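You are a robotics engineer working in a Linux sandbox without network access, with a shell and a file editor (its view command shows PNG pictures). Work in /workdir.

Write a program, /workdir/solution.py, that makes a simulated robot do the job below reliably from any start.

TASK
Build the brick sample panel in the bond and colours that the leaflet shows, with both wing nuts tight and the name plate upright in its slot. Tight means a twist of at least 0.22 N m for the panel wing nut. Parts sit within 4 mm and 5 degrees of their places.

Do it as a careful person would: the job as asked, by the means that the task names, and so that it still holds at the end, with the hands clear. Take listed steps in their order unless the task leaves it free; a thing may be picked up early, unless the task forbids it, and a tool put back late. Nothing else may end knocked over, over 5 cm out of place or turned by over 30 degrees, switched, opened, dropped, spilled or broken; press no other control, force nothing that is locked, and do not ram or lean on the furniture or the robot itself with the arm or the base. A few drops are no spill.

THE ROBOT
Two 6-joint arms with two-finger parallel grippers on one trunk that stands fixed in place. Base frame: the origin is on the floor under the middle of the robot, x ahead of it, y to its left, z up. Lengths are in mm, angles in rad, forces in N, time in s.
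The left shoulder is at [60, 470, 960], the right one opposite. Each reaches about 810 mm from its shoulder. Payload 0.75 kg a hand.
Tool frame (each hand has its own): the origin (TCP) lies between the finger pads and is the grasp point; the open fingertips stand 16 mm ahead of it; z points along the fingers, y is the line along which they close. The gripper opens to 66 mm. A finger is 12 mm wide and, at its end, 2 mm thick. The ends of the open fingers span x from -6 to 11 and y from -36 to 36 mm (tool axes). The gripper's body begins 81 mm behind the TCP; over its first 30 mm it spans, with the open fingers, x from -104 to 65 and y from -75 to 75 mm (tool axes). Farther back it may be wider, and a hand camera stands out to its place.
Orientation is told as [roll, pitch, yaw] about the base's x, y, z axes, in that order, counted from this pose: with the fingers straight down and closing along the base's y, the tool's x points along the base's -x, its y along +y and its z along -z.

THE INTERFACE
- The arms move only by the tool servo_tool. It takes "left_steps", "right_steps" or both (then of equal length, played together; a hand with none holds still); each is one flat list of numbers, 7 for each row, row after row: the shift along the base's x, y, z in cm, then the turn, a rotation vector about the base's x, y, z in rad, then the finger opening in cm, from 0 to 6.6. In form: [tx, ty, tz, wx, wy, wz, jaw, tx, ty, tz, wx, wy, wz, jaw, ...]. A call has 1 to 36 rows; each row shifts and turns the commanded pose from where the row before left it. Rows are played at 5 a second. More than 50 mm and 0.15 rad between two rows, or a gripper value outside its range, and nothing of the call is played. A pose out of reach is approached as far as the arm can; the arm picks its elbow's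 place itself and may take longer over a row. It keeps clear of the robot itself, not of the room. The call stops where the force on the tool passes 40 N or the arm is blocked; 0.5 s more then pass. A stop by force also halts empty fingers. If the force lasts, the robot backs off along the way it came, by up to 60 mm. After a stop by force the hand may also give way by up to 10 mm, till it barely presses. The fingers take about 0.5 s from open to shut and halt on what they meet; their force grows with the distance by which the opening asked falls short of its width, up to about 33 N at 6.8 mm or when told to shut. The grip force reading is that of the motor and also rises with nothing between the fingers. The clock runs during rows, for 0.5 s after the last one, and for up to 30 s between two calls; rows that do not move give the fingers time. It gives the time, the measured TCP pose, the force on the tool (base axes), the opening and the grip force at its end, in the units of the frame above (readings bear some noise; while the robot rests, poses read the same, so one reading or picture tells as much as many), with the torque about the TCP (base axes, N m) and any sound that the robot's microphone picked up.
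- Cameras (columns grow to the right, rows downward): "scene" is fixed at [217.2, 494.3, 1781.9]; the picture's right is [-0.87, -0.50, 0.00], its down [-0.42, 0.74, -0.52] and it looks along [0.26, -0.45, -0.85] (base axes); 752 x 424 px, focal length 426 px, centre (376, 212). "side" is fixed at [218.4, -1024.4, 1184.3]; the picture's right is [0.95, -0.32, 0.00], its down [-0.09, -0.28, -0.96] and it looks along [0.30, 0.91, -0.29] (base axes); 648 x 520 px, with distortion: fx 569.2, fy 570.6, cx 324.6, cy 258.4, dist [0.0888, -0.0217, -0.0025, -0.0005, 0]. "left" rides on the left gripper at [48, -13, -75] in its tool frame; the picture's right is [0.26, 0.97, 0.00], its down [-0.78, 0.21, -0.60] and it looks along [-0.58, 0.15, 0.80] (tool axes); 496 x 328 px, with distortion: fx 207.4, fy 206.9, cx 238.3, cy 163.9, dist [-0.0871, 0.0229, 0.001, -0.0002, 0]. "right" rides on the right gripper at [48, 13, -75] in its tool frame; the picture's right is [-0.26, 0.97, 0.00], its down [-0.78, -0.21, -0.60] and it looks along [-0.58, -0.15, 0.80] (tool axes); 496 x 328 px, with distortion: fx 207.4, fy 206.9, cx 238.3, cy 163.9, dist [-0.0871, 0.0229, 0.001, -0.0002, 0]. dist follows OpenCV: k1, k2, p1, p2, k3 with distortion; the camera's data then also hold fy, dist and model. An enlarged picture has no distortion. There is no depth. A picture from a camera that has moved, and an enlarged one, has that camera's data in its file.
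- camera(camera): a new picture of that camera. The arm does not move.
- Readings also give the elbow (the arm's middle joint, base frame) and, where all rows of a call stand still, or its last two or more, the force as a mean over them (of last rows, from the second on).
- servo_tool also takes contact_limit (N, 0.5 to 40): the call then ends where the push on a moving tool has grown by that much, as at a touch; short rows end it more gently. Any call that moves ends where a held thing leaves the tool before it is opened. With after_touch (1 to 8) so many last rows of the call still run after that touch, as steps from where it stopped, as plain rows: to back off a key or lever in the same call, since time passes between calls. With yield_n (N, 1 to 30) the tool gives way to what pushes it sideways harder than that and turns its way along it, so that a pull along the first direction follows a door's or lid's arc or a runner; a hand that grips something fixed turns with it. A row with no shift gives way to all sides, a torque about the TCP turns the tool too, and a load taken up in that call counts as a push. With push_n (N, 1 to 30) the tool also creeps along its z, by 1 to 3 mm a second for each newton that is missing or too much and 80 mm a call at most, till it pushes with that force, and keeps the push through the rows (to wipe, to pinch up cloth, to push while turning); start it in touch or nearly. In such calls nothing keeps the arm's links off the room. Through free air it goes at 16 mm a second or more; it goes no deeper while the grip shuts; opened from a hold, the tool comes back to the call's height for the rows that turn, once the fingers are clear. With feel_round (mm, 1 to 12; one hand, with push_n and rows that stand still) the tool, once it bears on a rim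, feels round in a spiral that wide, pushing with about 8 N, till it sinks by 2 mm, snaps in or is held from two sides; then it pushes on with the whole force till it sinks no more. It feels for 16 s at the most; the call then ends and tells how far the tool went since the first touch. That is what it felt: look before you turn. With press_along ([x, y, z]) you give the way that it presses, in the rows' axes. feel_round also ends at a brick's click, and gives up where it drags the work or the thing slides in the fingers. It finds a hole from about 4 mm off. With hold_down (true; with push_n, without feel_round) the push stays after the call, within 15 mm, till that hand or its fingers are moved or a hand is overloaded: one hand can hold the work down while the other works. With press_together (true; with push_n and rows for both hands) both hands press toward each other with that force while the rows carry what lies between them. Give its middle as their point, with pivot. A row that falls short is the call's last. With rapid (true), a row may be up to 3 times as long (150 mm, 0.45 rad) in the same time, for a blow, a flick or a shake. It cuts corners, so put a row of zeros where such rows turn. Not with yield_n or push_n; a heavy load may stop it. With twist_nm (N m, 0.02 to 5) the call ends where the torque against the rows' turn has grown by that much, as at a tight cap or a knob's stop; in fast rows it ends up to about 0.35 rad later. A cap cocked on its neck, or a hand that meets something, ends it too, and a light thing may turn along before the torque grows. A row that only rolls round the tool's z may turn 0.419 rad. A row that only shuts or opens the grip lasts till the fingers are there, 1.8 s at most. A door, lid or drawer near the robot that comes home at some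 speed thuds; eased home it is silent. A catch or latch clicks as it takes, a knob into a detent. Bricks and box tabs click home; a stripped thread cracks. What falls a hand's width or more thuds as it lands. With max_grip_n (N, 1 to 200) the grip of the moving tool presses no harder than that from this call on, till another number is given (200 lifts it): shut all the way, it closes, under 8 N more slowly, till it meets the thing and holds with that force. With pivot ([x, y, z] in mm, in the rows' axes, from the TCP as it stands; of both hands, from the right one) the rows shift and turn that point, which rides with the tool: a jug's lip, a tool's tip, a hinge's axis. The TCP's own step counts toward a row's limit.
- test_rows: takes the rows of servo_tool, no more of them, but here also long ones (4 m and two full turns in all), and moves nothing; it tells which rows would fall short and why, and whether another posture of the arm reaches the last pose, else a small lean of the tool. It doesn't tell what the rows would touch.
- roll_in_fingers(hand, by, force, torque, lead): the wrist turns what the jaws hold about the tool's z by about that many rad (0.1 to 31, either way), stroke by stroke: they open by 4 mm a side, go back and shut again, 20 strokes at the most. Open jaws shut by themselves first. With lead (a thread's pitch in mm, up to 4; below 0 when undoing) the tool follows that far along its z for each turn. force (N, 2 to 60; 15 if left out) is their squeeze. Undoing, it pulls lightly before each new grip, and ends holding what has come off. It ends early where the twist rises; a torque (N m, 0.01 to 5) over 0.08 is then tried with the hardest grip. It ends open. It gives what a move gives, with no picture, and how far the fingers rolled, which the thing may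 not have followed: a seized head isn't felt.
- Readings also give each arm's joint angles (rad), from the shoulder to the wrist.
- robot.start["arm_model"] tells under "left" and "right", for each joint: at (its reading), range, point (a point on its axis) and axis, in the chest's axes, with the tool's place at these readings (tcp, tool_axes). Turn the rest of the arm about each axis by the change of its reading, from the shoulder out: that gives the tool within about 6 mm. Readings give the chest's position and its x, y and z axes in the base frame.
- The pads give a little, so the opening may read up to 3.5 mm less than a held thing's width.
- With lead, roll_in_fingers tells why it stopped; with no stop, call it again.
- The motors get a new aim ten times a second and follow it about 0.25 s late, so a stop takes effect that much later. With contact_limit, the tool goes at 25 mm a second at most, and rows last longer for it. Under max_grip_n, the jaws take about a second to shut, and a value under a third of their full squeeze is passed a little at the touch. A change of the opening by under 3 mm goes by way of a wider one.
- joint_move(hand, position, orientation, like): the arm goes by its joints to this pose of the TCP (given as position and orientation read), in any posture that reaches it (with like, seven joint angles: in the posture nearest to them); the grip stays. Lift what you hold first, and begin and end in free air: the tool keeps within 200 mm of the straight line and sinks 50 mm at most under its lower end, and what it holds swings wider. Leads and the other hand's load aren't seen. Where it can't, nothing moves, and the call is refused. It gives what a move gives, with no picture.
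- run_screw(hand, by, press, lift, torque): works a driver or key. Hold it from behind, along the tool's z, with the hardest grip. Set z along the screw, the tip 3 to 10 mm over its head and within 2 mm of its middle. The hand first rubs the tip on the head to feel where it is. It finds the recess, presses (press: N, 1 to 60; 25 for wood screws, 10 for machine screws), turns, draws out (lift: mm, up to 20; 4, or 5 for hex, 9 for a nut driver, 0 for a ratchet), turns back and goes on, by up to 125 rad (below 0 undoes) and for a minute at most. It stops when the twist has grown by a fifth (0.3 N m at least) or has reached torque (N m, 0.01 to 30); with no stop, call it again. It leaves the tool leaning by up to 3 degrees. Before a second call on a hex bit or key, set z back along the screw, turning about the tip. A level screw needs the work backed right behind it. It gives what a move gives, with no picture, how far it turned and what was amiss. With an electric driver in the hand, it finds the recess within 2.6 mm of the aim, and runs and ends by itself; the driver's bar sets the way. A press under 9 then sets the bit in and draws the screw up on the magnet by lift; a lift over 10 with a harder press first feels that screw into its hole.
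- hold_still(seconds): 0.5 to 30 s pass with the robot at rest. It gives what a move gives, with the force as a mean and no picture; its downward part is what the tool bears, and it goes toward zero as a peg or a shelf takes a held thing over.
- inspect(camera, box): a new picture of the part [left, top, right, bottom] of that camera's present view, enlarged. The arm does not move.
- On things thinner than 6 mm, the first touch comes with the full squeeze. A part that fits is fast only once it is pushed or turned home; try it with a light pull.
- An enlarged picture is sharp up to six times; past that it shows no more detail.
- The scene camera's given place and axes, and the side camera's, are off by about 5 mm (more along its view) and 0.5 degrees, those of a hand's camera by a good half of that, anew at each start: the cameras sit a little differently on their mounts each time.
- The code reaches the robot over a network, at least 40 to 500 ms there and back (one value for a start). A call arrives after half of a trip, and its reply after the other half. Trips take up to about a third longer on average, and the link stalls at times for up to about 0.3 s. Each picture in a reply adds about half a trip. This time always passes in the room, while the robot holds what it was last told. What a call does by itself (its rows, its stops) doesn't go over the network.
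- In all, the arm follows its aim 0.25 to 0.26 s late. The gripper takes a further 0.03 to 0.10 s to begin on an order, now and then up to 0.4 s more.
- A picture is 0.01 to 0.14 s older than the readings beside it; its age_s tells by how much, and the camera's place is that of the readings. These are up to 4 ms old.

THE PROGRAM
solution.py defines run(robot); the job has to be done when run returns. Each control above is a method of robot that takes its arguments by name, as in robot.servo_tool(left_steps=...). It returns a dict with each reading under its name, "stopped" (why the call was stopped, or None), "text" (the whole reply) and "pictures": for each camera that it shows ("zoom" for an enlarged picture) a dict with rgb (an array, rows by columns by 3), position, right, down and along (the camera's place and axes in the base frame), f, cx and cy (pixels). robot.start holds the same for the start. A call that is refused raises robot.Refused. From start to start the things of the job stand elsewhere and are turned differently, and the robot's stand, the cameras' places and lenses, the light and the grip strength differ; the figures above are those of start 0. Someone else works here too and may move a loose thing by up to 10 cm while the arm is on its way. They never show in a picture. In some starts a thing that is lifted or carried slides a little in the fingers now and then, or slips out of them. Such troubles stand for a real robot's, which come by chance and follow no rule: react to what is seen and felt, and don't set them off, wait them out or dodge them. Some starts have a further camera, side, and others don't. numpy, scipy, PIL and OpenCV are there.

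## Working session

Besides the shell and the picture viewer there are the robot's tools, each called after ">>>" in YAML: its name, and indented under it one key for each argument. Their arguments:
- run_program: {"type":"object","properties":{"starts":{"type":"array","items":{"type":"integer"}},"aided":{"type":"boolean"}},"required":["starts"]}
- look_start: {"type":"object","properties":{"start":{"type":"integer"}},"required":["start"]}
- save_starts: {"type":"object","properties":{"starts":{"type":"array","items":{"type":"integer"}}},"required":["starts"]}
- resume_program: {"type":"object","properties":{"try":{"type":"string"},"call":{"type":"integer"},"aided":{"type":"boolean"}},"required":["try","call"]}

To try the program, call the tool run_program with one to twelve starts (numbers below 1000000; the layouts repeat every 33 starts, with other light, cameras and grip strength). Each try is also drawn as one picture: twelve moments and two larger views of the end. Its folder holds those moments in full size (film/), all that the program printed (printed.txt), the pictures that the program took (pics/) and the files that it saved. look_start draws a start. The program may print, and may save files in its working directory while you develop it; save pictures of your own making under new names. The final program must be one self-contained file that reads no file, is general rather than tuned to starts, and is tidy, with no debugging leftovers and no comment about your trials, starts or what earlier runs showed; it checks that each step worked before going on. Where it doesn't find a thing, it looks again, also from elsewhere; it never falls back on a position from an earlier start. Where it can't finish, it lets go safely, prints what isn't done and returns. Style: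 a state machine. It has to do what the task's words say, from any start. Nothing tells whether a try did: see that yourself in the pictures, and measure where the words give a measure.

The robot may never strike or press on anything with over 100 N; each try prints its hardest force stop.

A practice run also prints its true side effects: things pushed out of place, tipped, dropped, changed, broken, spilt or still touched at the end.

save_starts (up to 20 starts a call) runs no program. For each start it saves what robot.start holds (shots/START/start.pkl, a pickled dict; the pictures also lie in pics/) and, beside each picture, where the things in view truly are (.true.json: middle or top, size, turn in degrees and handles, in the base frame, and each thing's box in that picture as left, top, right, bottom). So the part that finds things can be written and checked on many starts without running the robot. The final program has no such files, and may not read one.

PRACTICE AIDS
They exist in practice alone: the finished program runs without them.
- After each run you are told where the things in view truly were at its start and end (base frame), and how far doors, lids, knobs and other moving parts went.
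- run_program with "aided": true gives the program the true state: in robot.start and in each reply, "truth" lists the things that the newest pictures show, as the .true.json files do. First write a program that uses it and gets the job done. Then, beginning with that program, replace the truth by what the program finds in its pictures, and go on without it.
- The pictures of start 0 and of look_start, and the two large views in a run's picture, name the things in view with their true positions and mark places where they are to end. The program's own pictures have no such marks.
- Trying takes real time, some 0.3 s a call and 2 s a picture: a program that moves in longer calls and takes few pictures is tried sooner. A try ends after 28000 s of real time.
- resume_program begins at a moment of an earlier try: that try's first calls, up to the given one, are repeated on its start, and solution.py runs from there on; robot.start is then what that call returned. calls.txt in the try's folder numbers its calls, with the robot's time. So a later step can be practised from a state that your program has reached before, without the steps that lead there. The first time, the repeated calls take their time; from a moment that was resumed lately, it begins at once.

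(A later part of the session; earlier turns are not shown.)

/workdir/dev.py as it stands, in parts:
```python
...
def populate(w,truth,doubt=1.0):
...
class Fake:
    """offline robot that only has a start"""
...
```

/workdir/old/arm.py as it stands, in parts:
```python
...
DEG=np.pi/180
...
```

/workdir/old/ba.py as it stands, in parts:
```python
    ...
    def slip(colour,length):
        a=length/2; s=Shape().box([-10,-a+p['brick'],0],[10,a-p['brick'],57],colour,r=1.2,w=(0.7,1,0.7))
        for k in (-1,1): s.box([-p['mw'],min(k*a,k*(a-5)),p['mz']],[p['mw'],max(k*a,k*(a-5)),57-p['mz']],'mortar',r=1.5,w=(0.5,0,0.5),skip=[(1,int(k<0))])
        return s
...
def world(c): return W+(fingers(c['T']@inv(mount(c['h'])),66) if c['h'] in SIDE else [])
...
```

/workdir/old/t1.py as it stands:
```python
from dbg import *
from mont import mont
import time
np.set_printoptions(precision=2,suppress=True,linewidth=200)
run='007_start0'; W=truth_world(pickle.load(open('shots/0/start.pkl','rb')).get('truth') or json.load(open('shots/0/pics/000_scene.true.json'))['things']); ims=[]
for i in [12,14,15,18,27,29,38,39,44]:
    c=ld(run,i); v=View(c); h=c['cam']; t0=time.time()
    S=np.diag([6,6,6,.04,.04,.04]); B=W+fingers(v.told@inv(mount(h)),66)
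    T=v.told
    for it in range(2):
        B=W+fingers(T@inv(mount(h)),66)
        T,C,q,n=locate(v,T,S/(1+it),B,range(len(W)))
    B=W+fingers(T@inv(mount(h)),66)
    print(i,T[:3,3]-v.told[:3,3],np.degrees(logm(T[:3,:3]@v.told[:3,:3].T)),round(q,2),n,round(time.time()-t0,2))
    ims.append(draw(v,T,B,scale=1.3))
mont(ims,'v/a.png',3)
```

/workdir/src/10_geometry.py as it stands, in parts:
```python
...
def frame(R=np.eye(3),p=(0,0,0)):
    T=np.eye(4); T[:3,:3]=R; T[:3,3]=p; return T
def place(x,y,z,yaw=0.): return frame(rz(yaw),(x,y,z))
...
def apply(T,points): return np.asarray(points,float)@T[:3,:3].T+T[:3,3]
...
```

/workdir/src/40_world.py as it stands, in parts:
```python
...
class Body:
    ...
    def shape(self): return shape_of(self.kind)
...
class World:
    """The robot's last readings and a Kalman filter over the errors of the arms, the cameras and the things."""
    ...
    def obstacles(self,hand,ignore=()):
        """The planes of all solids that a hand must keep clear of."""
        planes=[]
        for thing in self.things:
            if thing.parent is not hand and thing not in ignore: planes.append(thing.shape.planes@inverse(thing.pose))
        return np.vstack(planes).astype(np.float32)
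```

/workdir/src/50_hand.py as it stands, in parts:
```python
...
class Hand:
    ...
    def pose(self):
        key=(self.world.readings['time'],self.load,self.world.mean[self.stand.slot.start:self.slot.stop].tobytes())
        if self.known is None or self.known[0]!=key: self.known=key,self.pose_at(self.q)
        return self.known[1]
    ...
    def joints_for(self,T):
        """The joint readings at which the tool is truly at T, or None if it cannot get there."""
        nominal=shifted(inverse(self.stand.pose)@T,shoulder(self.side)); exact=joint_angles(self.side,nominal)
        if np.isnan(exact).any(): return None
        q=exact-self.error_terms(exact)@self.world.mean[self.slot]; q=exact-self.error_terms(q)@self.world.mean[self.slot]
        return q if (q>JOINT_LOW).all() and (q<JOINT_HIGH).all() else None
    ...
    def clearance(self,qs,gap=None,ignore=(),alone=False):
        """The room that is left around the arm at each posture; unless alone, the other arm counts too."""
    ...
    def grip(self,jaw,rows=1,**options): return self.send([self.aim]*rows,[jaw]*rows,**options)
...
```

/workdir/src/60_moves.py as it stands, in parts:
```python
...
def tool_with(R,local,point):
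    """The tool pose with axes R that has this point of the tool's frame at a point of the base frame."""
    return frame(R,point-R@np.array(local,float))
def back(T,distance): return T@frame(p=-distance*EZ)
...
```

```bash
cd /workdir && cat src/50_hand.py src/60_moves.py lib.py dev.py
```

```text
# An arm with its gripper
ARM_DOUBT=DEG*np.r_[1.1,0.7,0.9,2.5,1.6,3.5,0.03,0.08,0.3,0.4,0.4,0.25,0.25,0.25]
POSTURE_DOUBT=DEG*np.array([0.07,0.09,0.11,0.2,0.2,0.25])
OPEN=66.

class Hand:
    """Moves are given as true tool poses; the joints' errors and their friction are allowed for here."""
    def __init__(self,world,name):
        self.world,self.name,self.side=world,name,SIDE[name]
        self.stand=Body(world,'stand',np.eye(4),doubt_of(1,0.08)); self.stand.offset=frame(p=shoulder(self.side))
        self.slot=world.reserve(np.r_[ARM_DOUBT,POSTURE_DOUBT])
        self.camera=Body(world,'camera',camera_mount(self.side),doubt_of(2.7,0.28),self)
        self.fingers=[Body(world,'finger '+sign,np.eye(4),None,self) for sign in '-+']; self.body=Body(world,'gripper',np.eye(4),None,self)
        self.load,self.jaw,self.aim,self.seen_at=0.,OPEN,self.q,self.q
        self.lag=np.zeros((6,2)); self.lag_cov=np.tile(np.diag([0.004**2,0.2**2]),(6,1,1)); self.known=None
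    def reading(self,key): return self.world.readings[self.name+'_'+key]
    @property
    def q(self): return np.delete(np.array(self.reading('joint angles'),float),2)
    @property
    def gap(self): return self.reading('finger_gap')
    @property
    def held(self): return next((thing for thing in self.world.things if thing.parent is self),None)
    def free(self): return self.held is None and abs(self.gap-self.jaw)<1
    def error_terms(self,q):
        """The joints' errors are offsets, give under load, play and a part that changes with the posture."""
        torque=gravity(self.side,q,self.load)
        return np.hstack([np.eye(6),np.diag(torque-[0,7.5,3.8,0,0,0])[:,1:],np.diag(np.tanh(torque/0.05))[:,3:],np.eye(6)])
    def pose_at(self,q):
        return self.stand.pose@shifted(chain(self.side,q+self.error_terms(q)@self.world.mean[self.slot])[0],-shoulder(self.side))
    @property
    def pose(self):
        key=(self.world.readings['time'],self.load,self.world.mean[self.stand.slot.start:self.slot.stop].tobytes())
        if self.known is None or self.known[0]!=key: self.known=key,self.pose_at(self.q)
        return self.known[1]
    def jacobian(self):
        terms=self.error_terms(self.q); _,directions,points=chain(self.side,self.q+terms@self.world.mean[self.slot])
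        J=self.stand.jacobian(); J[:,self.slot]=np.hstack([np.cross(points,directions),directions]).T@terms
        return J
    def drift(self):
        """Lets the part of the errors that changes with the posture fade after a move."""
        moved=np.abs(self.q-self.seen_at).max(); keep=np.exp(-moved/0.3); self.seen_at=self.q
        self.world.forget(slice(self.slot.stop-6,self.slot.stop),keep,np.sqrt(POSTURE_DOUBT**2*(1-keep**2)+(0.04*DEG)**2*(moved>0)))
    def parts(self):
        for finger,k in zip(self.fingers,(-1,1)): finger.offset=frame(p=k*self.gap/2*EY)
        points=chain(self.side,self.q)[2]
        limbs=[Body(self.world,'limb',frame(axes(b-a,np.cross(b-a,EZ)+1e-6*EY),a)) for a,b in (points[1:3],points[2:4])]
        return self.fingers+[self.body]+limbs
    def joints_for(self,T):
        """The joint readings at which the tool is truly at T, or None if it cannot get there."""
        nominal=shifted(inverse(self.stand.pose)@T,shoulder(self.side)); exact=joint_angles(self.side,nominal)
        if np.isnan(exact).any(): return None
        q=exact-self.error_terms(exact)@self.world.mean[self.slot]; q=exact-self.error_terms(q)@self.world.mean[self.slot]
        return q if (q>JOINT_LOW).all() and (q<JOINT_HIGH).all() else None
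    def balls(self,qs,gap=None):
        """Balls (x, y, z, radius) that fill the arm, the gripper and what it holds, for each posture."""
        gap=self.jaw if gap is None else gap
        if self.held is not None: gap=self.gap
        own=[self.body.shape.balls]+[finger.shape.balls+[0,k*gap/2,0,0] for finger,k in zip(self.fingers,(-1,1))]
        if self.held is not None: own.append(np.column_stack([apply(self.held.local,self.held.shape.balls[:,:3]),self.held.shape.balls[:,3]]))
        own=np.vstack(own); errors=self.error_terms(qs[len(qs)//2])@self.world.mean[self.slot]; result=[]
        for q in qs:
            T,_,points=chain(self.side,q+errors)
            limbs=np.vstack([np.linspace(points[1],points[2],5)[2:],np.linspace(points[2],points[3],9)[1:]])
            result.append(np.vstack([np.column_stack([apply(T,own[:,:3]),own[:,3]]),np.column_stack([limbs,np.full(len(limbs),35)])]))
        return np.array(result,np.float32)
    def clearance(self,qs,gap=None,ignore=(),alone=False):
        """The room that is left around the arm at each posture; unless alone, the other arm counts too."""
        planes,balls=self.world.obstacles(self,ignore),self.balls(qs,gap); room=[]
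        other=self.other.balls([self.other.q])[0]
        for own in balls:
            outside=(np.einsum('bi,hpi->phb',own[:,:3],planes[:,:,:3],optimize=True)+planes[:,:,3].T[:,:,None]).max(0)
            room.append((outside-own[:,3]).min())
            if not alone: room[-1]=min(room[-1],(cdist(own[:,:3],other[:,:3])-own[:,3:]-other[:,3]).min())
        return np.array(room)
    @property
    def other(self): return self.world.hands['right' if self.side>0 else 'left']
    def friction(self,q):
        """How far each joint's aim must lead it: a part that holds the weight and a part for the direction."""
        torque=gravity(self.side,q,self.load)
        return self.lag[:,0]-SAG*gravity(self.side,q,self.load)+SAG*gravity(self.side,q,0),(STICKING+STICKING_PER_NM*np.abs(torque))*(1+self.lag[:,1])
    def aims(self,qs):
        """The aims that take the joints through these readings against their friction, and the joints' last directions."""
        aims,last,direction=[],self.q,None
        for q in qs:
            hold,stick=self.friction(q)
            if direction is None: direction=np.clip((self.aim-last-hold)/stick,-0.5,0.5)
            moving=np.abs(q-last)>0.0012; direction=np.where(moving,np.sign(q-last),direction)
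            if not aims: aims.append(last+hold+0.8*direction*stick)
            last=np.where(moving,q,last); aims.append(last+hold+direction*stick)
        return aims,direction
    def rows(self,aims,jaws):
        rows,A=[],chain(self.side,self.aim)[0]
        for aim,jaw in zip(aims,jaws):
            B=chain(self.side,aim)[0]; d=difference(A,B); count=int(max(1,np.ceil(norm(d[:3])/49.5),np.ceil(norm(d[3:])/0.149))); A=B
            rows+=[[float(v) for v in np.r_[d[:3]/10/count,d[3:]/count,np.clip(jaw,0,OPEN)/10]]]*count
        return rows
    def send(self,aims,jaws,**options):
        """Plays aims; returns why the robot stopped or fell short, or None."""
        rows=self.rows(aims,jaws); self.aim,self.jaw=aims[-1],jaws[-1]
        for first in range(0,len(rows),36):
            reply=self.world.call('servo_tool',**{self.name+'_steps':sum(rows[first:first+36],[])},**options)
            why=reply['stopped'] or next((key for key in reply if 'out of reach' in key),None)
            if why:
                self.aim=self.q; return why
        return None
    def play(self,qs,jaw=None,touch=False,**options):
        """Takes the joints through these readings; unless the tool is to touch something, the result teaches the friction."""
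        start=self.q; aims,direction=self.aims(qs); jaws=np.broadcast_to(self.jaw if jaw is None else jaw,len(qs))
        why=self.send(aims,np.r_[self.jaw if np.ndim(jaw) else jaws[0],jaws],**options)
        dbg.played(self,start,qs,direction,touch,why)
        if not why and not touch: self.learn_friction(start,direction)
        return why
    def learn_friction(self,start,direction):
        hold,stick=self.friction(self.q); miss=self.aim-self.q-hold-direction*stick
        self.lag_cov+=np.diag([1,0])*(0.0004+0.004*min(1,np.abs(self.q-start).max()))**2+np.diag([0,0.01**2])
        for j in np.nonzero(np.abs(direction)==1)[0]:
            if abs(self.q[j]-start[j])>0.001 or miss[j]*direction[j]>0:
                h=np.array([1,direction[j]*stick[j]/(1+self.lag[j,1])]); P=self.lag_cov[j]; gain=P@h/(h@P@h+0.002**2)
                self.lag[j]+=gain*np.clip(miss[j],-0.012,0.012); self.lag_cov[j]=P-np.outer(gain,h@P)
    def path(self,poses,step=30,turn=0.12):
        """Joint readings along straight lines through these poses."""
        qs,A=[self.q],self.pose
        for B in poses:
            for T in between(A,B,step,turn):
                q=self.joints_for(T)
                if q is None or np.abs(q-qs[-1]).max()>1.5: raise Trouble(f'the {self.name} hand cannot reach a pose')
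                qs+=list(np.linspace(qs[-1],q,int(np.abs(q-qs[-1]).max()/0.2)+2)[1:])
            A=B
        return qs[1:]
    def move(self,*poses,step=30,turn=0.12,**options): return self.play(self.path(poses,step,turn),**options)
    def sweep(self,corners,step):
        """Rows along straight lines in joint space, with a soft start and end."""
        legs=[max(np.abs(b-a).max()/0.17,*(norm(difference(*(chain(self.side,a+(b-a)*t)[0] for t in ts)).reshape(2,3))*2/[step,0.135] )) for a,b in zip(corners,corners[1:]) for ts in [(0.25,0.75)]]
        marks=np.r_[0,np.cumsum(legs)]; count=int(np.ceil(marks[-1]))+1
        t=np.cumsum(np.r_[0.5,np.ones(count-2),0.5] if count>1 else [1.]); t*=marks[-1]/t[-1]
        return list(np.column_stack([np.interp(t,marks,angles) for angles in np.array(corners).T]))
    def route(self,goal,gap=None,step=45,ignore=()):
        """A clear way to these joint readings, direct or by poses that are raised and drawn back; None if there is none."""
        start=self.q; ends=[self.pose,self.pose_at(goal)]; room=self.clearance([start,goal],gap,ignore)
        random,ways=np.random.default_rng(1),[[]]
        for _ in range(150):
            rise=random.uniform(0,1)**2
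            offsets=random.uniform([-0.8,-0.5,0.2],[0.1,0.5,1],(2,3))*(30+330*rise)
            vias=[self.joints_for(shifted(T,d)) for T,d in zip(ends,offsets) if random.random()<0.8]
            if vias and all(q is not None for q in vias): ways.append(vias)
        for qs in sorted((self.sweep([start,*vias,goal],step) for vias in ways),key=len):
            fine=[q for a,b in zip([start]+qs,qs) for q in np.linspace(a,b,4)[1:]]
            tips=np.array([chain(self.side,q)[0][:3,3] for q in [start]+fine])
            needed=np.minimum(np.minimum(room[0]+0.15*norm(tips[1:]-tips[0]),room[1]+0.15*norm(tips[1:]-tips[-1]))-2,25)
            if all((self.clearance(fine[k::3],gap,ignore)>=needed[k::3]).all() for k in (2,0,1)): return qs
        return None
    def travel(self,T,jaw=None,step=45,ignore=()):
        goal=self.joints_for(T); qs=None if goal is None else self.route(goal,jaw,step,ignore)
        if qs is None: raise Trouble(f'the {self.name} hand finds no clear way')
        why=self.play(qs,jaw)
        if why: raise Trouble(why)
    def settle(self,target,points=((0,0,0),),tolerance=1.,tries=4):
        """Corrects the tool till these points of its frame lie within tolerance of where the target pose has them."""
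        for _ in range(tries):
            if (np.abs(apply(self.pose,points)-apply(target,points))<=tolerance).all(): return True
            self.move(target)
        return (np.abs(apply(self.pose,points)-apply(target,points))<=tolerance).all()
    def grip(self,jaw,rows=1,**options): return self.send([self.aim]*rows,[jaw]*rows,**options)
    def rest(self):
        """Puts the aims where they press on nothing."""
        return self.send([self.q+self.friction(self.q)[0]],[self.jaw])
    def take_over(self):
        """Makes the robot's commanded pose known, by a joint move to where the tool is."""
        self.aim=self.q; T=chain(self.side,self.aim)[0]; angles=Rotation.from_matrix(T[:3,:3]@DOWN).as_euler('xyz')
        self.world.call('joint_move',hand=self.name,position=T[:3,3].tolist(),orientation=angles.tolist(),like=self.reading('joint angles'))
SAG=np.array([0,0.002,0.004,0.02,0.02,0.02])
STICKING=np.array([0.0023,0.0015,0.0015,0.004,0.005,0.002])
STICKING_PER_NM=np.array([0,0.0019,0.0012,0,0,0])
# Poses and looks that the skills share
def pointing(azimuth,lean,roll=0.):
    """The tool's axes when it leans from straight down toward an azimuth; without roll it closes level, its camera below."""
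    return rz(azimuth)@ry(-lean)@DOWN@rz(roll)
def tool_with(R,local,point):
    """The tool pose with axes R that has this point of the tool's frame at a point of the base frame."""
    return frame(R,point-R@np.array(local,float))
def back(T,distance): return T@frame(p=-distance*EZ)
FINGERTIP=np.array([(TIP_X0+TIP_X1)/2,0,TIP_Z])
def shows(hand,T,point):
    """How near the middle of the picture a point lies from tool pose T: 0 at the middle, 1 at the rim, more if hidden."""
    lens,eye=hand.world.lenses[hand.name],T@hand.camera.local
    around=point+np.vstack([np.zeros(3),12*np.eye(3),-12*np.eye(3)]); pixels=lens.project(eye,around)
    own=[(finger.shape,T@frame(p=k*hand.jaw/2*EY)) for finger,k in zip(hand.fingers,(-1,1))]
    others=[(body.shape,body.pose) for body in hand.world.things+hand.other.parts()]
    hidden=np.mean(cast(own+others,eye[:3,3],around-eye[:3,3])[0]<1-22/norm(point-eye[:3,3]))
    return np.abs((pixels-lens.centre)/lens.centre).max()+2*hidden
def viewpoint(hand,point,wish,keep_off=()):
    """A clear tool pose with the camera near the place wish and with a free view of point."""
    random,options=np.random.default_rng(2),[]
    for _ in range(500):
        eye=wish+random.normal(0,random.uniform(5,60),3); sight=unit(point-eye)
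        R=pointing(np.arctan2(sight[1],sight[0])+random.normal(0,0.5),np.arccos(-sight[2])+random.normal(-0.3,0.4),random.normal(0,0.5)+random.choice([0,0,1.57,-1.57]))
        T=tool_with(R,hand.camera.local[:3,3],eye)
        q=hand.joints_for(T) if (R@hand.camera.local[:3,2])@sight>0.75 else None
        if q is not None: options.append((norm(eye-wish)/40+0.5*np.abs(q-hand.q).max()+2*max(0,0.35-q[4]),len(options),T,q))
    for _,_,T,q in sorted(options):
        if shows(hand,T,point)<0.8 and hand.clearance([q])[0]>25:
            own=hand.balls([q])[0]
            if all((cdist(own[:,:3],balls[:,:3])-own[:,3:]-balls[:,3]).min()>30 for balls in keep_off): return T
    raise Trouble(f'the {hand.name} hand finds no place to look from')
"""development loader: all parts of src in one namespace, with the logging hooks"""
import glob as _g
class _Quiet:
    def __getattr__(self,k): return lambda *a,**k: None
class _Dbg:
    to=_Quiet()
    def __getattr__(self,k): return getattr(self.to,k)
dbg=_Dbg()
for _f in sorted(_g.glob('/workdir/src/*.py')): exec(compile(open(_f).read(),_f,'exec'),globals())
import lib,pickle,time,glob,json,os,traceback
from lib import *
np.set_printoptions(precision=2,suppress=True,linewidth=220)
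def f1(a,n=1): return '['+' '.join(f'{v:.{n}f}' for v in np.ravel(a))+']'
class Log:
    def __init__(s,n=0,pics=True): s.f=open('log.txt','w'); s.n=n; s.k=0; s.rec=[]; s.truth=None; s.t=0; s.pics=pics; s.t0=time.time(); s.pic=None; s.w=None
    def say(s,*a): print(f'#{s.n} {s.t:.0f}s',*[f1(x) if isinstance(x,np.ndarray) else round(x,2) if isinstance(x,float) else x for x in a],file=s.f,flush=True)
    def called(s,w,c,a,r):
        s.n+=1; s.t=r.get('time',s.t); s.w=w
        if r.get('truth'): s.truth=r['truth']
        for p in r.get('pictures',{}).values(): s.pic=p
        extra=[l for l in r['text'].split('\n') if not l.startswith(('time','left_','right_','chest','pictures','truth','left joints','right joints','taken','stops so')) and 'an f, cx' not in l]
        if extra: s.say('TEXT',str(extra)[:260])
    def keep(s,w,name,view,tag=''):
        d=dict(view=view.__dict__|{'rgb':view.rgb.astype(np.uint8)},cam=name,tag=tag,eye=w.cameras[name].pose,scene=[(b.kind,b.pose) for b in w.bodies()],truth=s.truth,
            r={a:b for a,b in w.readings.items() if a not in('pictures','text','arm_model','truth')},n=s.n,load={h:w.hands[h].load for h in SIDE})
        pickle.dump(d,open(f'shot{s.k:03d}.pkl','wb')); s.k+=1; return s.k-1
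    def learnt(s,w,name,view,start,quality,n,size):
        k=s.keep(w,name,view); now=w.mean; B=[w.hands[h] for h in SIDE if h==name]+[t for t in w.things if t.parent in w.hands.values()]
        after=[b.pose for b in B]; w.mean=start; before=[b.pose for b in B]; w.mean=now
        s.say('look',k,name,f'q{quality:.2f} n{n} x{size:.1f}',*[f"{getattr(b,'kind','hand')}{f1(difference(a,c)[:3])}{f1(difference(a,c)[3:]/DEG)}"+(f' m{b.match:.2f}' if getattr(b,'match',None) is not None else '') for b,a,c in zip(B,before,after)])
    def played(s,h,start,qs,direction,touch,why):
        s.rec.append(dict(h=h.name,start=start,goal=qs[-1],q=h.q,aim=h.aim,d=direction,touch=touch,why=why,load=h.load,n=len(qs),F=h.reading('force'),lag=h.lag.copy()))
    def snap(s,w,name,at=None,span=None,tag=''): s.say('snap',s.keep(w,name,w.picture(name,None if at is None else np.array(at,float),span),tag),name,tag)
    def state(s,h,tag=''): s.say(tag,h.name,h.pose[:3,3],'q',f1(h.q,2),'F',f1(h.reading('force')),'M',f1(h.reading('wrist_torque'),2),'gap',h.gap,h.reading('gripper_force'))
    def true(s,thing,tag=''):
        c=apply(thing.pose,(thing.shape.low+thing.shape.high)/2); name={'full':'brick slip','half':'half brick slip','rail':'joint rail','plate':'name plate','nut':'panel wing nut'}[thing.kind.split()[0]]
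        t=min([t for t in s.truth or [] if t['name']==name],key=lambda t:norm(t['centre']-c),default=None)
        s.say(tag,thing.kind,'est',c,f'yaw {yaw_of(thing.pose)/DEG:.1f} tilt {tilt_of(thing.pose)/DEG:.1f}',*(('| true',f1(t['centre'],0),wrap(t['yaw']+90,180),t['tilt']) if t and norm(t['centre']-c)<120 else ()))
    def mark(s,obj,tag=''):
        w=getattr(obj,'world',obj); keep=w.robot,w.readings; w.robot=None; w.readings={a:b for a,b in w.readings.items() if a!='pictures'}
        pickle.dump(obj,open(f'state{s.n:04d}.pkl','wb')); w.robot,w.readings=keep; s.say('MARK',tag,f'real {time.time()-s.t0:.0f}s')
    def close(s): pickle.dump(s.rec,open('rec.pkl','wb'))
def restore(robot,run,n):
    obj=pickle.load(open(glob.glob(f'/workdir/runs/{run}*/state{n:04d}.pkl')[0],'rb')); w=getattr(obj,'world',obj); w.robot=robot
    if 'left_position' in robot.start: w.readings=robot.start
    dbg.to.n=n; return obj
def session(robot,f):
    dbg.to=Log(); dbg.to.truth=robot.start.get('truth')
    try: f(robot)
    except Exception: dbg.say(traceback.format_exc()[-1500:])
    finally: dbg.close()
def populate(w,truth,doubt=1.0):
    pl=[t for t in truth if t['name']=='name plate'][0]['centre']; B=place(pl[0]-20,pl[1]-335,740)
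    w.base=w.add('base',B,lying(0.3,0.03)); w.add('surroundings',np.eye(4),None,w.base); rank={}
    for t in sorted(truth,key=lambda t:t['centre'][0]):
        T=place(*t['centre'][:2],740,np.radians(t['yaw']+90)); left=t['centre'][1]>0; d=lying(0.4*doubt,0.35*doubt)
        if t['name']=='brick slip':
            k=rank[left]=rank.get(left,-1)+1; w.add('full '+(['buff','brown','brown'],['brown','red','brown'])[left][k],T,d)
        if t['name']=='half brick slip': w.add('half '+('red' if left else 'buff'),T,d)
        if t['name']=='joint rail': w.add('rail',T,d)
        if t['name']=='name plate': w.add('holder',T,d); w.add('plate',shifted(T,5*EZ),d)
        if t['name']=='panel wing nut': w.add('nut',T,d)
def begin(robot):
    w=World(robot); populate(w,robot.start['truth'])
    for h in w.hands.values(): w.learn(h.name,w.lenses[h.name],h.fingers)
    for n in w.lenses: w.learn(n,w.lenses[n])
    for h in w.hands.values(): h.take_over()
    return w,w.hands['left'],w.hands['right']
def last(k=-1): return sorted(glob.glob('/workdir/runs/*'))[k]
def rundir(run): return last() if run=='-' else glob.glob(f'/workdir/runs/{run}*')[0]
def load(run,i):
    d=pickle.load(open(f'{rundir(run)}/shot{i:03d}.pkl','rb')); v=View.__new__(View); v.__dict__.update(d['view']); v.rgb=v.rgb.astype(np.float32); d['view']=v; return d
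def draw(view,eye,scene,scale=1.5,edges=True,gain=1,black=False):
    im=cv2.resize(np.clip(view.rgb[:,:,::-1]*gain,0,255).astype(np.uint8),None,fx=scale,fy=scale,interpolation=cv2.INTER_CUBIC if scale>1 else cv2.INTER_AREA)
    if edges:
        p=Pieces(view,eye,scene,range(len(scene)))
        if len(p):
            for n,h,k in zip(p.middle,p.half,matches(*p.steps(4,3))):
                a,b=[tuple((((view.pixel(n+s*h*0.6)+0.5)*scale-0.5)*16).astype(int)) for s in (-1,1)]
                cv2.line(im,a,b,(0,255,0) if k>0.25 else (255,0,255),1,cv2.LINE_AA,4)
    if black:
        px=np.mgrid[2:view.size[0]:6,2:view.size[1]:6].reshape(2,-1).T; k=cast(scene,eye[:3,3],view.rays(eye,px))[1]
        for kind,col in (('black',(0,128,255)),('paper',(255,128,0))):
            for q in px[k==PAINT[kind]]: cv2.circle(im,tuple((q*scale).astype(int)),1,col,-1)
    return im
class Fake:
    """offline robot that only has a start"""
    def __init__(s,n): s.start=pickle.load(open(f'/workdir/shots/{n}/start.pkl','rb')); s.truth=[]; seen=set(); [ (s.truth.append(t),seen.add(str(t['centre']))) for f in sorted(glob.glob(f'/workdir/shots/{n}/pics/*.true.json')) for t in json.load(open(f))['things'] if str(t['centre']) not in seen]
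```

```bash
cd /workdir && cat solution.py show.py mont.py lg t1.py; ls old runs runs/015_start2 | head -100
```

```text
import sys; sys.path.insert(0,'/workdir')
from dev import *
def run(robot): session(robot,test)
def test(robot):
    w=restore(robot,'013',74); L,R=w.hands['left'],w.hands['right']; h=R; nut=h.held
    top=apply(w.base.pose,[0,-ROD_Y,ROD_TOP])
    h.rest(); h.grip(30); nut.put(place(*(top-6.5*EZ),yaw_of(nut.pose)),doubt_of((.1,.1,1),(.1,.1,3)))
    h.move(shifted(h.pose,35*EZ),step=15)
    Rt=pointing(0.45,48*DEG); corner=[TIP_X1,0,TIP_Z]; a0=yaw_of(nut.pose)
    def at(a,z,r=15): return tool_with(Rt,corner,top+[r*np.cos(a),r*np.sin(a),z])
    h.move(at(a0,30),jaw=0); w.look('right'); w.look('left',top,110); z=-6.5+10
    h.move(at(a0,z),step=10)
    def rep(a):
        d=apply(h.pose,corner)-top; dbg.snap(w,'left',top+10*EZ,60,f'{wrap(a)/DEG:.0f}'); t=[t for t in dbg.truth if 'nut' in t['name']][0]
        dbg.say(f'want {wrap(a)/DEG:.0f} is {np.arctan2(d[1],d[0])/DEG:.0f} r {norm(d[:2]):.1f} z {d[2]:.1f}',f1(h.reading('force')),t['yaw'],t['centre'][2])
    for k in range(1,16):
        a=a0-k*30*DEG; h.move(at(a+15*DEG,z),at(a,z),touch=True); rep(a)
"""show.py run idx cols scale [flags: e edges, b black, g gain, f flip hand pictures] [out]"""
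import sys
from dev import *
from mont import mont
a=sys.argv; fl=a[5] if len(a)>5 else ''
idx=range(len(glob.glob(rundir(a[1])+'/shot*.pkl'))) if a[2]=='all' else eval(a[2]); ims=[]
for i in idx:
    c=load(a[1],i); v=c['view']; im=draw(v,c['eye'],[(shape_of(k),T) for k,T in c['scene']],float(a[4])*(1 if c['cam'] in SIDE else 496/v.size[0]),'e' in fl,min(2.5,130/v.rgb.mean()) if 'g' in fl else 1,'b' in fl)
    if c['cam'] in SIDE and c['eye'][2,1]>0.3: im=im[::-1,::-1].copy()
    cv2.putText(im,f"{i} {c['cam']} {c['tag']}",(3,14),0,0.5,(0,255,255),1); ims.append(im[:int(340*float(a[4]))] if 0 else im)
mont(ims,a[6] if len(a)>6 else 'v/a.png',int(a[3]))
import sys, cv2, numpy as np
def mont(files, out, cols=2, scale=1.0, rot=False, label=True):
    ims=[]
    for f in files:
        im=cv2.imread(f) if isinstance(f,str) else f
        if rot: im=im[::-1,::-1].copy()
        if scale!=1: im=cv2.resize(im,None,fx=scale,fy=scale,interpolation=cv2.INTER_CUBIC if scale>1 else cv2.INTER_AREA)
        if label and isinstance(f,str): cv2.putText(im,f.split('/')[-1][:-4],(3,12),0,0.45,(0,255,255),1)
        ims.append(im)
    h=max(i.shape[0] for i in ims); w=max(i.shape[1] for i in ims)
    rows=(len(ims)+cols-1)//cols
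    M=np.zeros((rows*h,cols*w,3),np.uint8)
    for k,i in enumerate(ims):
        M[k//cols*h:k//cols*h+i.shape[0],k%cols*w:k%cols*w+i.shape[1]]=i
    cv2.imwrite(out,M)
if __name__=='__main__':
    a=sys.argv
    mont(a[5:],a[1],int(a[2]),float(a[3]),a[4]=='r')
#!/bin/bash
d=$(ls -d /workdir/runs/* | tail -${2:-1} | head -1); echo $d; grep -vE "${1:-^$}" $d/log.txt | cut -c1-${3:-210}
from dev import *
from mont import mont
ims=[]
for n in (0,2,5,10):
    r=Fake(n); w=World(r); populate(w,r.truth); t=time.time(); out=[]
    for h in w.hands.values(): out.append(w.learn(h.name,w.lenses[h.name],h.fingers))
    for c in w.lenses: out.append(w.learn(c,w.lenses[c]))
    print(n,np.array(out),time.time()-t,[f1(w.mean[h.camera.slot][:3]) for h in w.hands.values()])
    if n in(2,10): ims+=[draw(w.lenses[c],w.cameras[c].pose,w.scene(),1.3 if c in SIDE else 0.9,black=True) for c in ('left','right','scene')]
h=w.hands['left']; t=time.time(); qs=h.route(h.joints_for(frame(DOWN,[400,350,850]))); print(len(qs),time.time()-t,h.clearance(qs))
mont(ims,'v/a.png',3)
old:
arm.py
ba.pkl
ba.py
dbg.py
dev.py
fba.py
fr.py
geo.py
kin.py
shapes.py
t1.py
t2.py
t3.py
t4.py
vis.py
xp.py

runs:
002_start1
003_start0
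005_start0
006_start0
006_start2
007_start0
008_start0
009_start2
010_start2
011_start2
012_start2
013_start2
014_start2
015_start2

runs/015_start2:
calls.txt
film
film.png
log.txt
pics
printed.txt
rec.pkl
shot000.pkl
shot001.pkl
shot002.pkl
shot003.pkl
shot004.pkl
shot005.pkl
shot006.pkl
shot007.pkl
shot008.pkl
shot009.pkl
shot010.pkl
shot011.pkl
shot012.pkl
shot013.pkl
shot014.pkl
shot015.pkl
shot016.pkl
solution.py
```

View /workdir/start0/pics/000_scene.png

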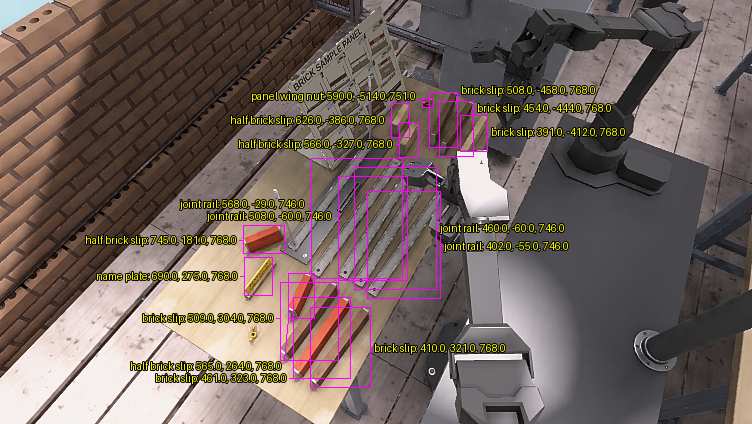

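View /workdir/start0/pics/000_side.png

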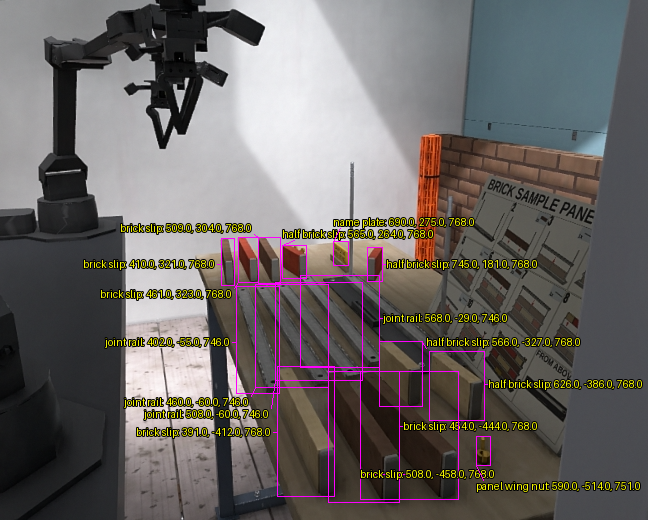

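```bash
cd /workdir && python3 - <<'E'
import re
s=open('src/50_hand.py').read()
s=s.replace('''    def balls(self,qs,gap=None):
        """Balls (x, y, z, radius) that fill the arm, the gripper and what it holds, for each posture."""
        gap=self.jaw if gap is None else gap
        if self.held is not None: gap=self.gap
''','''    def balls(self,qs,gap=None,bare=False):
        """Balls (x, y, z, radius) that fill the arm, the gripper and, unless bare, what it holds, for each posture."""
        held=None if bare else self.held; gap=self.gap if held is not None else self.jaw if gap is None else gap
''').replace("if self.held is not None: own.append(np.column_stack([apply(self.held.local,self.held.shape.balls[:,:3]),self.held.shape.balls[:,3]]))","if held is not None: own.append(np.column_stack([apply(held.local,held.shape.balls[:,:3]),held.shape.balls[:,3]]))")
s=s.replace('''"""The room that is left around the arm at each posture; unless alone, the other arm counts too."""
        planes,balls=self.world.obstacles(self,ignore),self.balls(qs,gap); room=[]''','''"""The room that is left around the arm at each posture; alone leaves out the other arm and what is held."""
        planes,balls=self.world.obstacles(self,ignore),self.balls(qs,gap,alone); room=[]''')
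s=s.replace('''    @property
    def other(self)''','''    def room_at(self,poses,gap,ignore=()):
        """The least room around the bare arm at these tool poses; -inf if one is not well within reach."""
        qs=[]
        for T in poses:
            q=self.joints_for(T)
            if q is None or (q<JOINT_LOW+JOINT_MARGIN).any() or (q>JOINT_HIGH-JOINT_MARGIN).any() or qs and np.abs(q-qs[-1]).max()>2: return -np.inf
            qs.append(q)
        return self.clearance(qs,gap,ignore,True).min()
    @property
    def other(self)''')
s=s.replace("OPEN=66.\n","OPEN=66.\nJOINT_MARGIN=np.array([0,0.03,0.12,0.1,0.1,0.1])\n")
open('src/50_hand.py','w').write(s)
E
cat > src/70_slips.py <<'E'
# Laying a slip. The panel is too far away to set one down upright: it lands leaning, on its near lower edge,
# and the near finger then stands it up.
SLIP_DEPTH,SLIP_JAW,RAISING_JAW=24.,31.,40.
def top_grip(height,depth,tilt,camera_side,along=0.):
    """The tool's pose in a thing's frame when it closes across the thing from above, tilted along it."""
    return tool_with(rx(tilt)@rz(-camera_side*np.pi/2)@DOWN,FINGERTIP,np.array([0,along,height-depth]))
def leaning(seat,lean,x,y=0.,z=0.):
    """A slip's pose when it leans toward the robot and has its near lower edge at x, y, z from its seat."""
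    return seat@frame(ry(-lean),(x,y,z))@frame(p=SLIP_THICK/2*EX)
def raising(seat,grip,lean,more):
    """Tool poses and openings in which the near fingertip stands a leaning slip up, while the tool leans more."""
    near=-np.sign(grip[0,1]); corner=np.array([TIP_X0 if grip[2,0]>0 else TIP_X1,0,TIP_Z])
    touch=apply(grip,corner)*[0,1,1]-SLIP_THICK/2*EX; steps=[]
    for part,jaw in zip((0,0.05,0.15,0.3,0.5,0.7,0.85,1),(SLIP_THICK+4,27,31,35,38,RAISING_JAW,RAISING_JAW,RAISING_JAW)):
        R=(leaning(seat,lean+more*part,0)@grip)[:3,:3]; point=apply(leaning(seat,lean+(5*DEG-lean)*part,-10),touch)
        steps.append((tool_with(R,corner+near*jaw/2*EY,point),jaw))
    return steps
def ways_to_lay(hand,seat,grip):
    """The leans at which a slip that is held in this grip can be landed and stood up, the least first."""
    for lean,more in itertools.product(np.arange(30,61,3)*DEG,(0,7*DEG,14*DEG)):
        steps=raising(seat,grip,lean,more); landing=[leaning(seat,lean,-6,0,z)@grip for z in (72,30,0)]
        room=hand.room_at([steps[-1][0],steps[4][0],back(steps[-1][0],40)],RAISING_JAW)
        if room>5 and hand.room_at(landing,SLIP_THICK+8)>5: yield lean,more,room
E
cat > t2.py <<'E'
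from dev import *
for n in (0,2):
    r=Fake(n); w=World(r); populate(w,r.truth); t=time.time()
    for name,y,c in (('right',-101.5,0),('left',101.5,0),('right',-152,1),('right',0,1),('left',0,1),('left',152,1),('left',101.5,2),('right',0,3),('left',152,3)):
        h=w.hands[name]; seat=w.base.pose@place(0,y,14+63*c); out=[]
        for cs in (1,-1):
            for b in (0,10,20,30,40):
                g=top_grip(57,24,-h.side*b*DEG,-h.side*cs); k=next(ways_to_lay(h,seat,g),None)
                if k: out.append(f"{'in' if cs>0 else 'out'}{b}:{k[0]/DEG:.0f}+{k[1]/DEG:.0f}({k[2]:.0f})")
        print(n,name,y,c,*out)
    print(time.time()-t)
E
python3 t2.py; python3 -c "
from dev import *
r=Fake(0); print([ (j['range']) for j in r.start['arm_model']['left']['joints']] if 'joints' in r.start['arm_model']['left'] else r.start['arm_model']['left'])"
```

```text
0 right -101.5 0 in0:30+0(26) in10:30+0(20) in20:30+0(14) in30:30+7(11) in40:30+14(8) out0:30+7(26) out10:30+0(26) out20:30+0(16) out30:30+7(12)
0 left 101.5 0 in20:39+7(23) in30:33+7(16) in40:33+14(11) out20:39+7(23) out30:42+0(17) out40:33+14(8)
0 right -152 1 in0:30+0(22) in10:30+7(8) in30:39+14(7) in40:45+14(7) out0:30+0(19) out10:30+0(6) out30:60+0(17) out40:60+0(9)
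0 right 0 1 in10:42+7(86) in20:39+0(69) in30:33+7(48) in40:30+7(24) out0:54+7(83) out10:45+7(85) out20:39+7(86) out30:33+7(76) out40:30+7(69)
0 left 0 1
0 left 152 1 in0:45+7(39) in10:36+7(13) in20:39+7(7) in40:45+14(7) out0:45+7(39) out10:39+7(19) out20:39+7(9)
0 left 101.5 2 in10:51+7(63) in20:45+7(45) in30:42+0(21) in40:39+0(8) out10:54+7(68) out20:48+0(38) out30:42+0(17) out40:39+7(7)
0 right 0 3 in10:54+7(105) in20:48+0(76) in30:45+0(53) in40:42+0(28) out10:57+0(112) out20:51+0(107) out30:45+0(92) out40:42+0(71)
0 left 152 3 in0:54+7(41) in10:48+0(30) in20:45+0(20) in30:39+0(11) in40:36+14(8) out0:57+0(40) out10:51+0(31) out20:45+0(21) out30:42+0(12) out40:39+0(7)
7.06340765953064
2 right -101.5 0 in0:30+0(26) in10:30+0(20) in20:30+0(14) in30:33+0(7) in40:30+14(8) out0:30+0(26) out10:30+0(26) out20:30+0(16) out30:33+0(8) out40:54+0(14)
2 left 101.5 0 in0:30+0(26) in10:30+0(20) in20:30+0(14) in30:33+0(7) in40:30+14(8) out0:30+7(26) out10:30+0(26) out20:30+0(16) out30:33+0(8) out40:54+0(14)
2 right -152 1 in0:30+0(22) in10:30+7(8) in40:45+14(7) out0:30+0(19) out10:30+0(6) out40:57+7(14)
2 right 0 1 in10:42+7(86) in20:36+0(66) in30:30+0(37) in40:30+0(16) out0:54+7(83) out10:45+7(85) out20:36+7(83) out30:30+0(65) out40:30+0(60)
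2 left 0 1 in20:39+7(75) in30:33+7(48) in40:30+0(16) out10:51+7(84) out20:42+0(85) out30:33+7(86) out40:30+0(64)
2 left 152 1 in0:30+0(22) in10:30+7(8) in40:45+14(7) out0:30+0(19) out10:30+0(6) out40:57+7(14)
2 left 101.5 2 in0:39+0(49) in10:33+0(25) in20:30+0(14) in30:30+0(9) in40:30+14(9) out0:39+0(53) out10:33+0(32) out20:30+0(16) out30:30+7(12) out40:30+14(5)
2 right 0 3 in10:54+0(101) in20:48+0(76) in30:42+0(51) in40:36+0(23) out10:57+0(112) out20:48+0(105) out30:42+0(90) out40:39+0(70)
2 left 152 3 in0:36+0(33) in10:30+0(25) in20:30+0(19) in30:30+0(12) in40:36+14(8) out0:39+0(33) out10:33+0(26) out20:30+0(19) out30:30+0(13) out40:36+0(5)
5.696760177612305
{'at': [1.06273, 0.34383, 0.0, 1.02416, 0.00052, 1.78896, 1.05732], 'range': [[-3.05433, 3.05433], [-1.81514, 1.22173], [0.0, 0.0], [0.03491, 3.10669], [-3.05433, 3.05433], [-1.8326, 2.19911], [-3.05433, 3.05433]], 'point': [[60.0, 470.0, -48.1], [60.0, 470.0, 0.0], [60.0, 470.0, 0.0], [136.5, 332.7, 262.4], [231.8, 161.5, 302.6], [279.4, 75.9, 322.8], [278.6, 77.3, 218.0]], 'axis': [[0.0, 0.0, -1.0], [0.8737, 0.4865, 0.0], [0.0, 0.0, 0.0], [0.8737, 0.4865, 0.0], [-0.4765, 0.8558, -0.2013], [0.8737, 0.4864, -0.0006], [0.008, -0.0133, 0.9999]], 'slides': [False, False, False, False, False, False, False], 'tcp': [277.9, 78.6, 123.0], 'tool_axes': [[-1.0, 0.0046, 0.0073], [0.0047, 0.9999, 0.0132], [-0.0072, 0.0133, -0.9999]]}
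```

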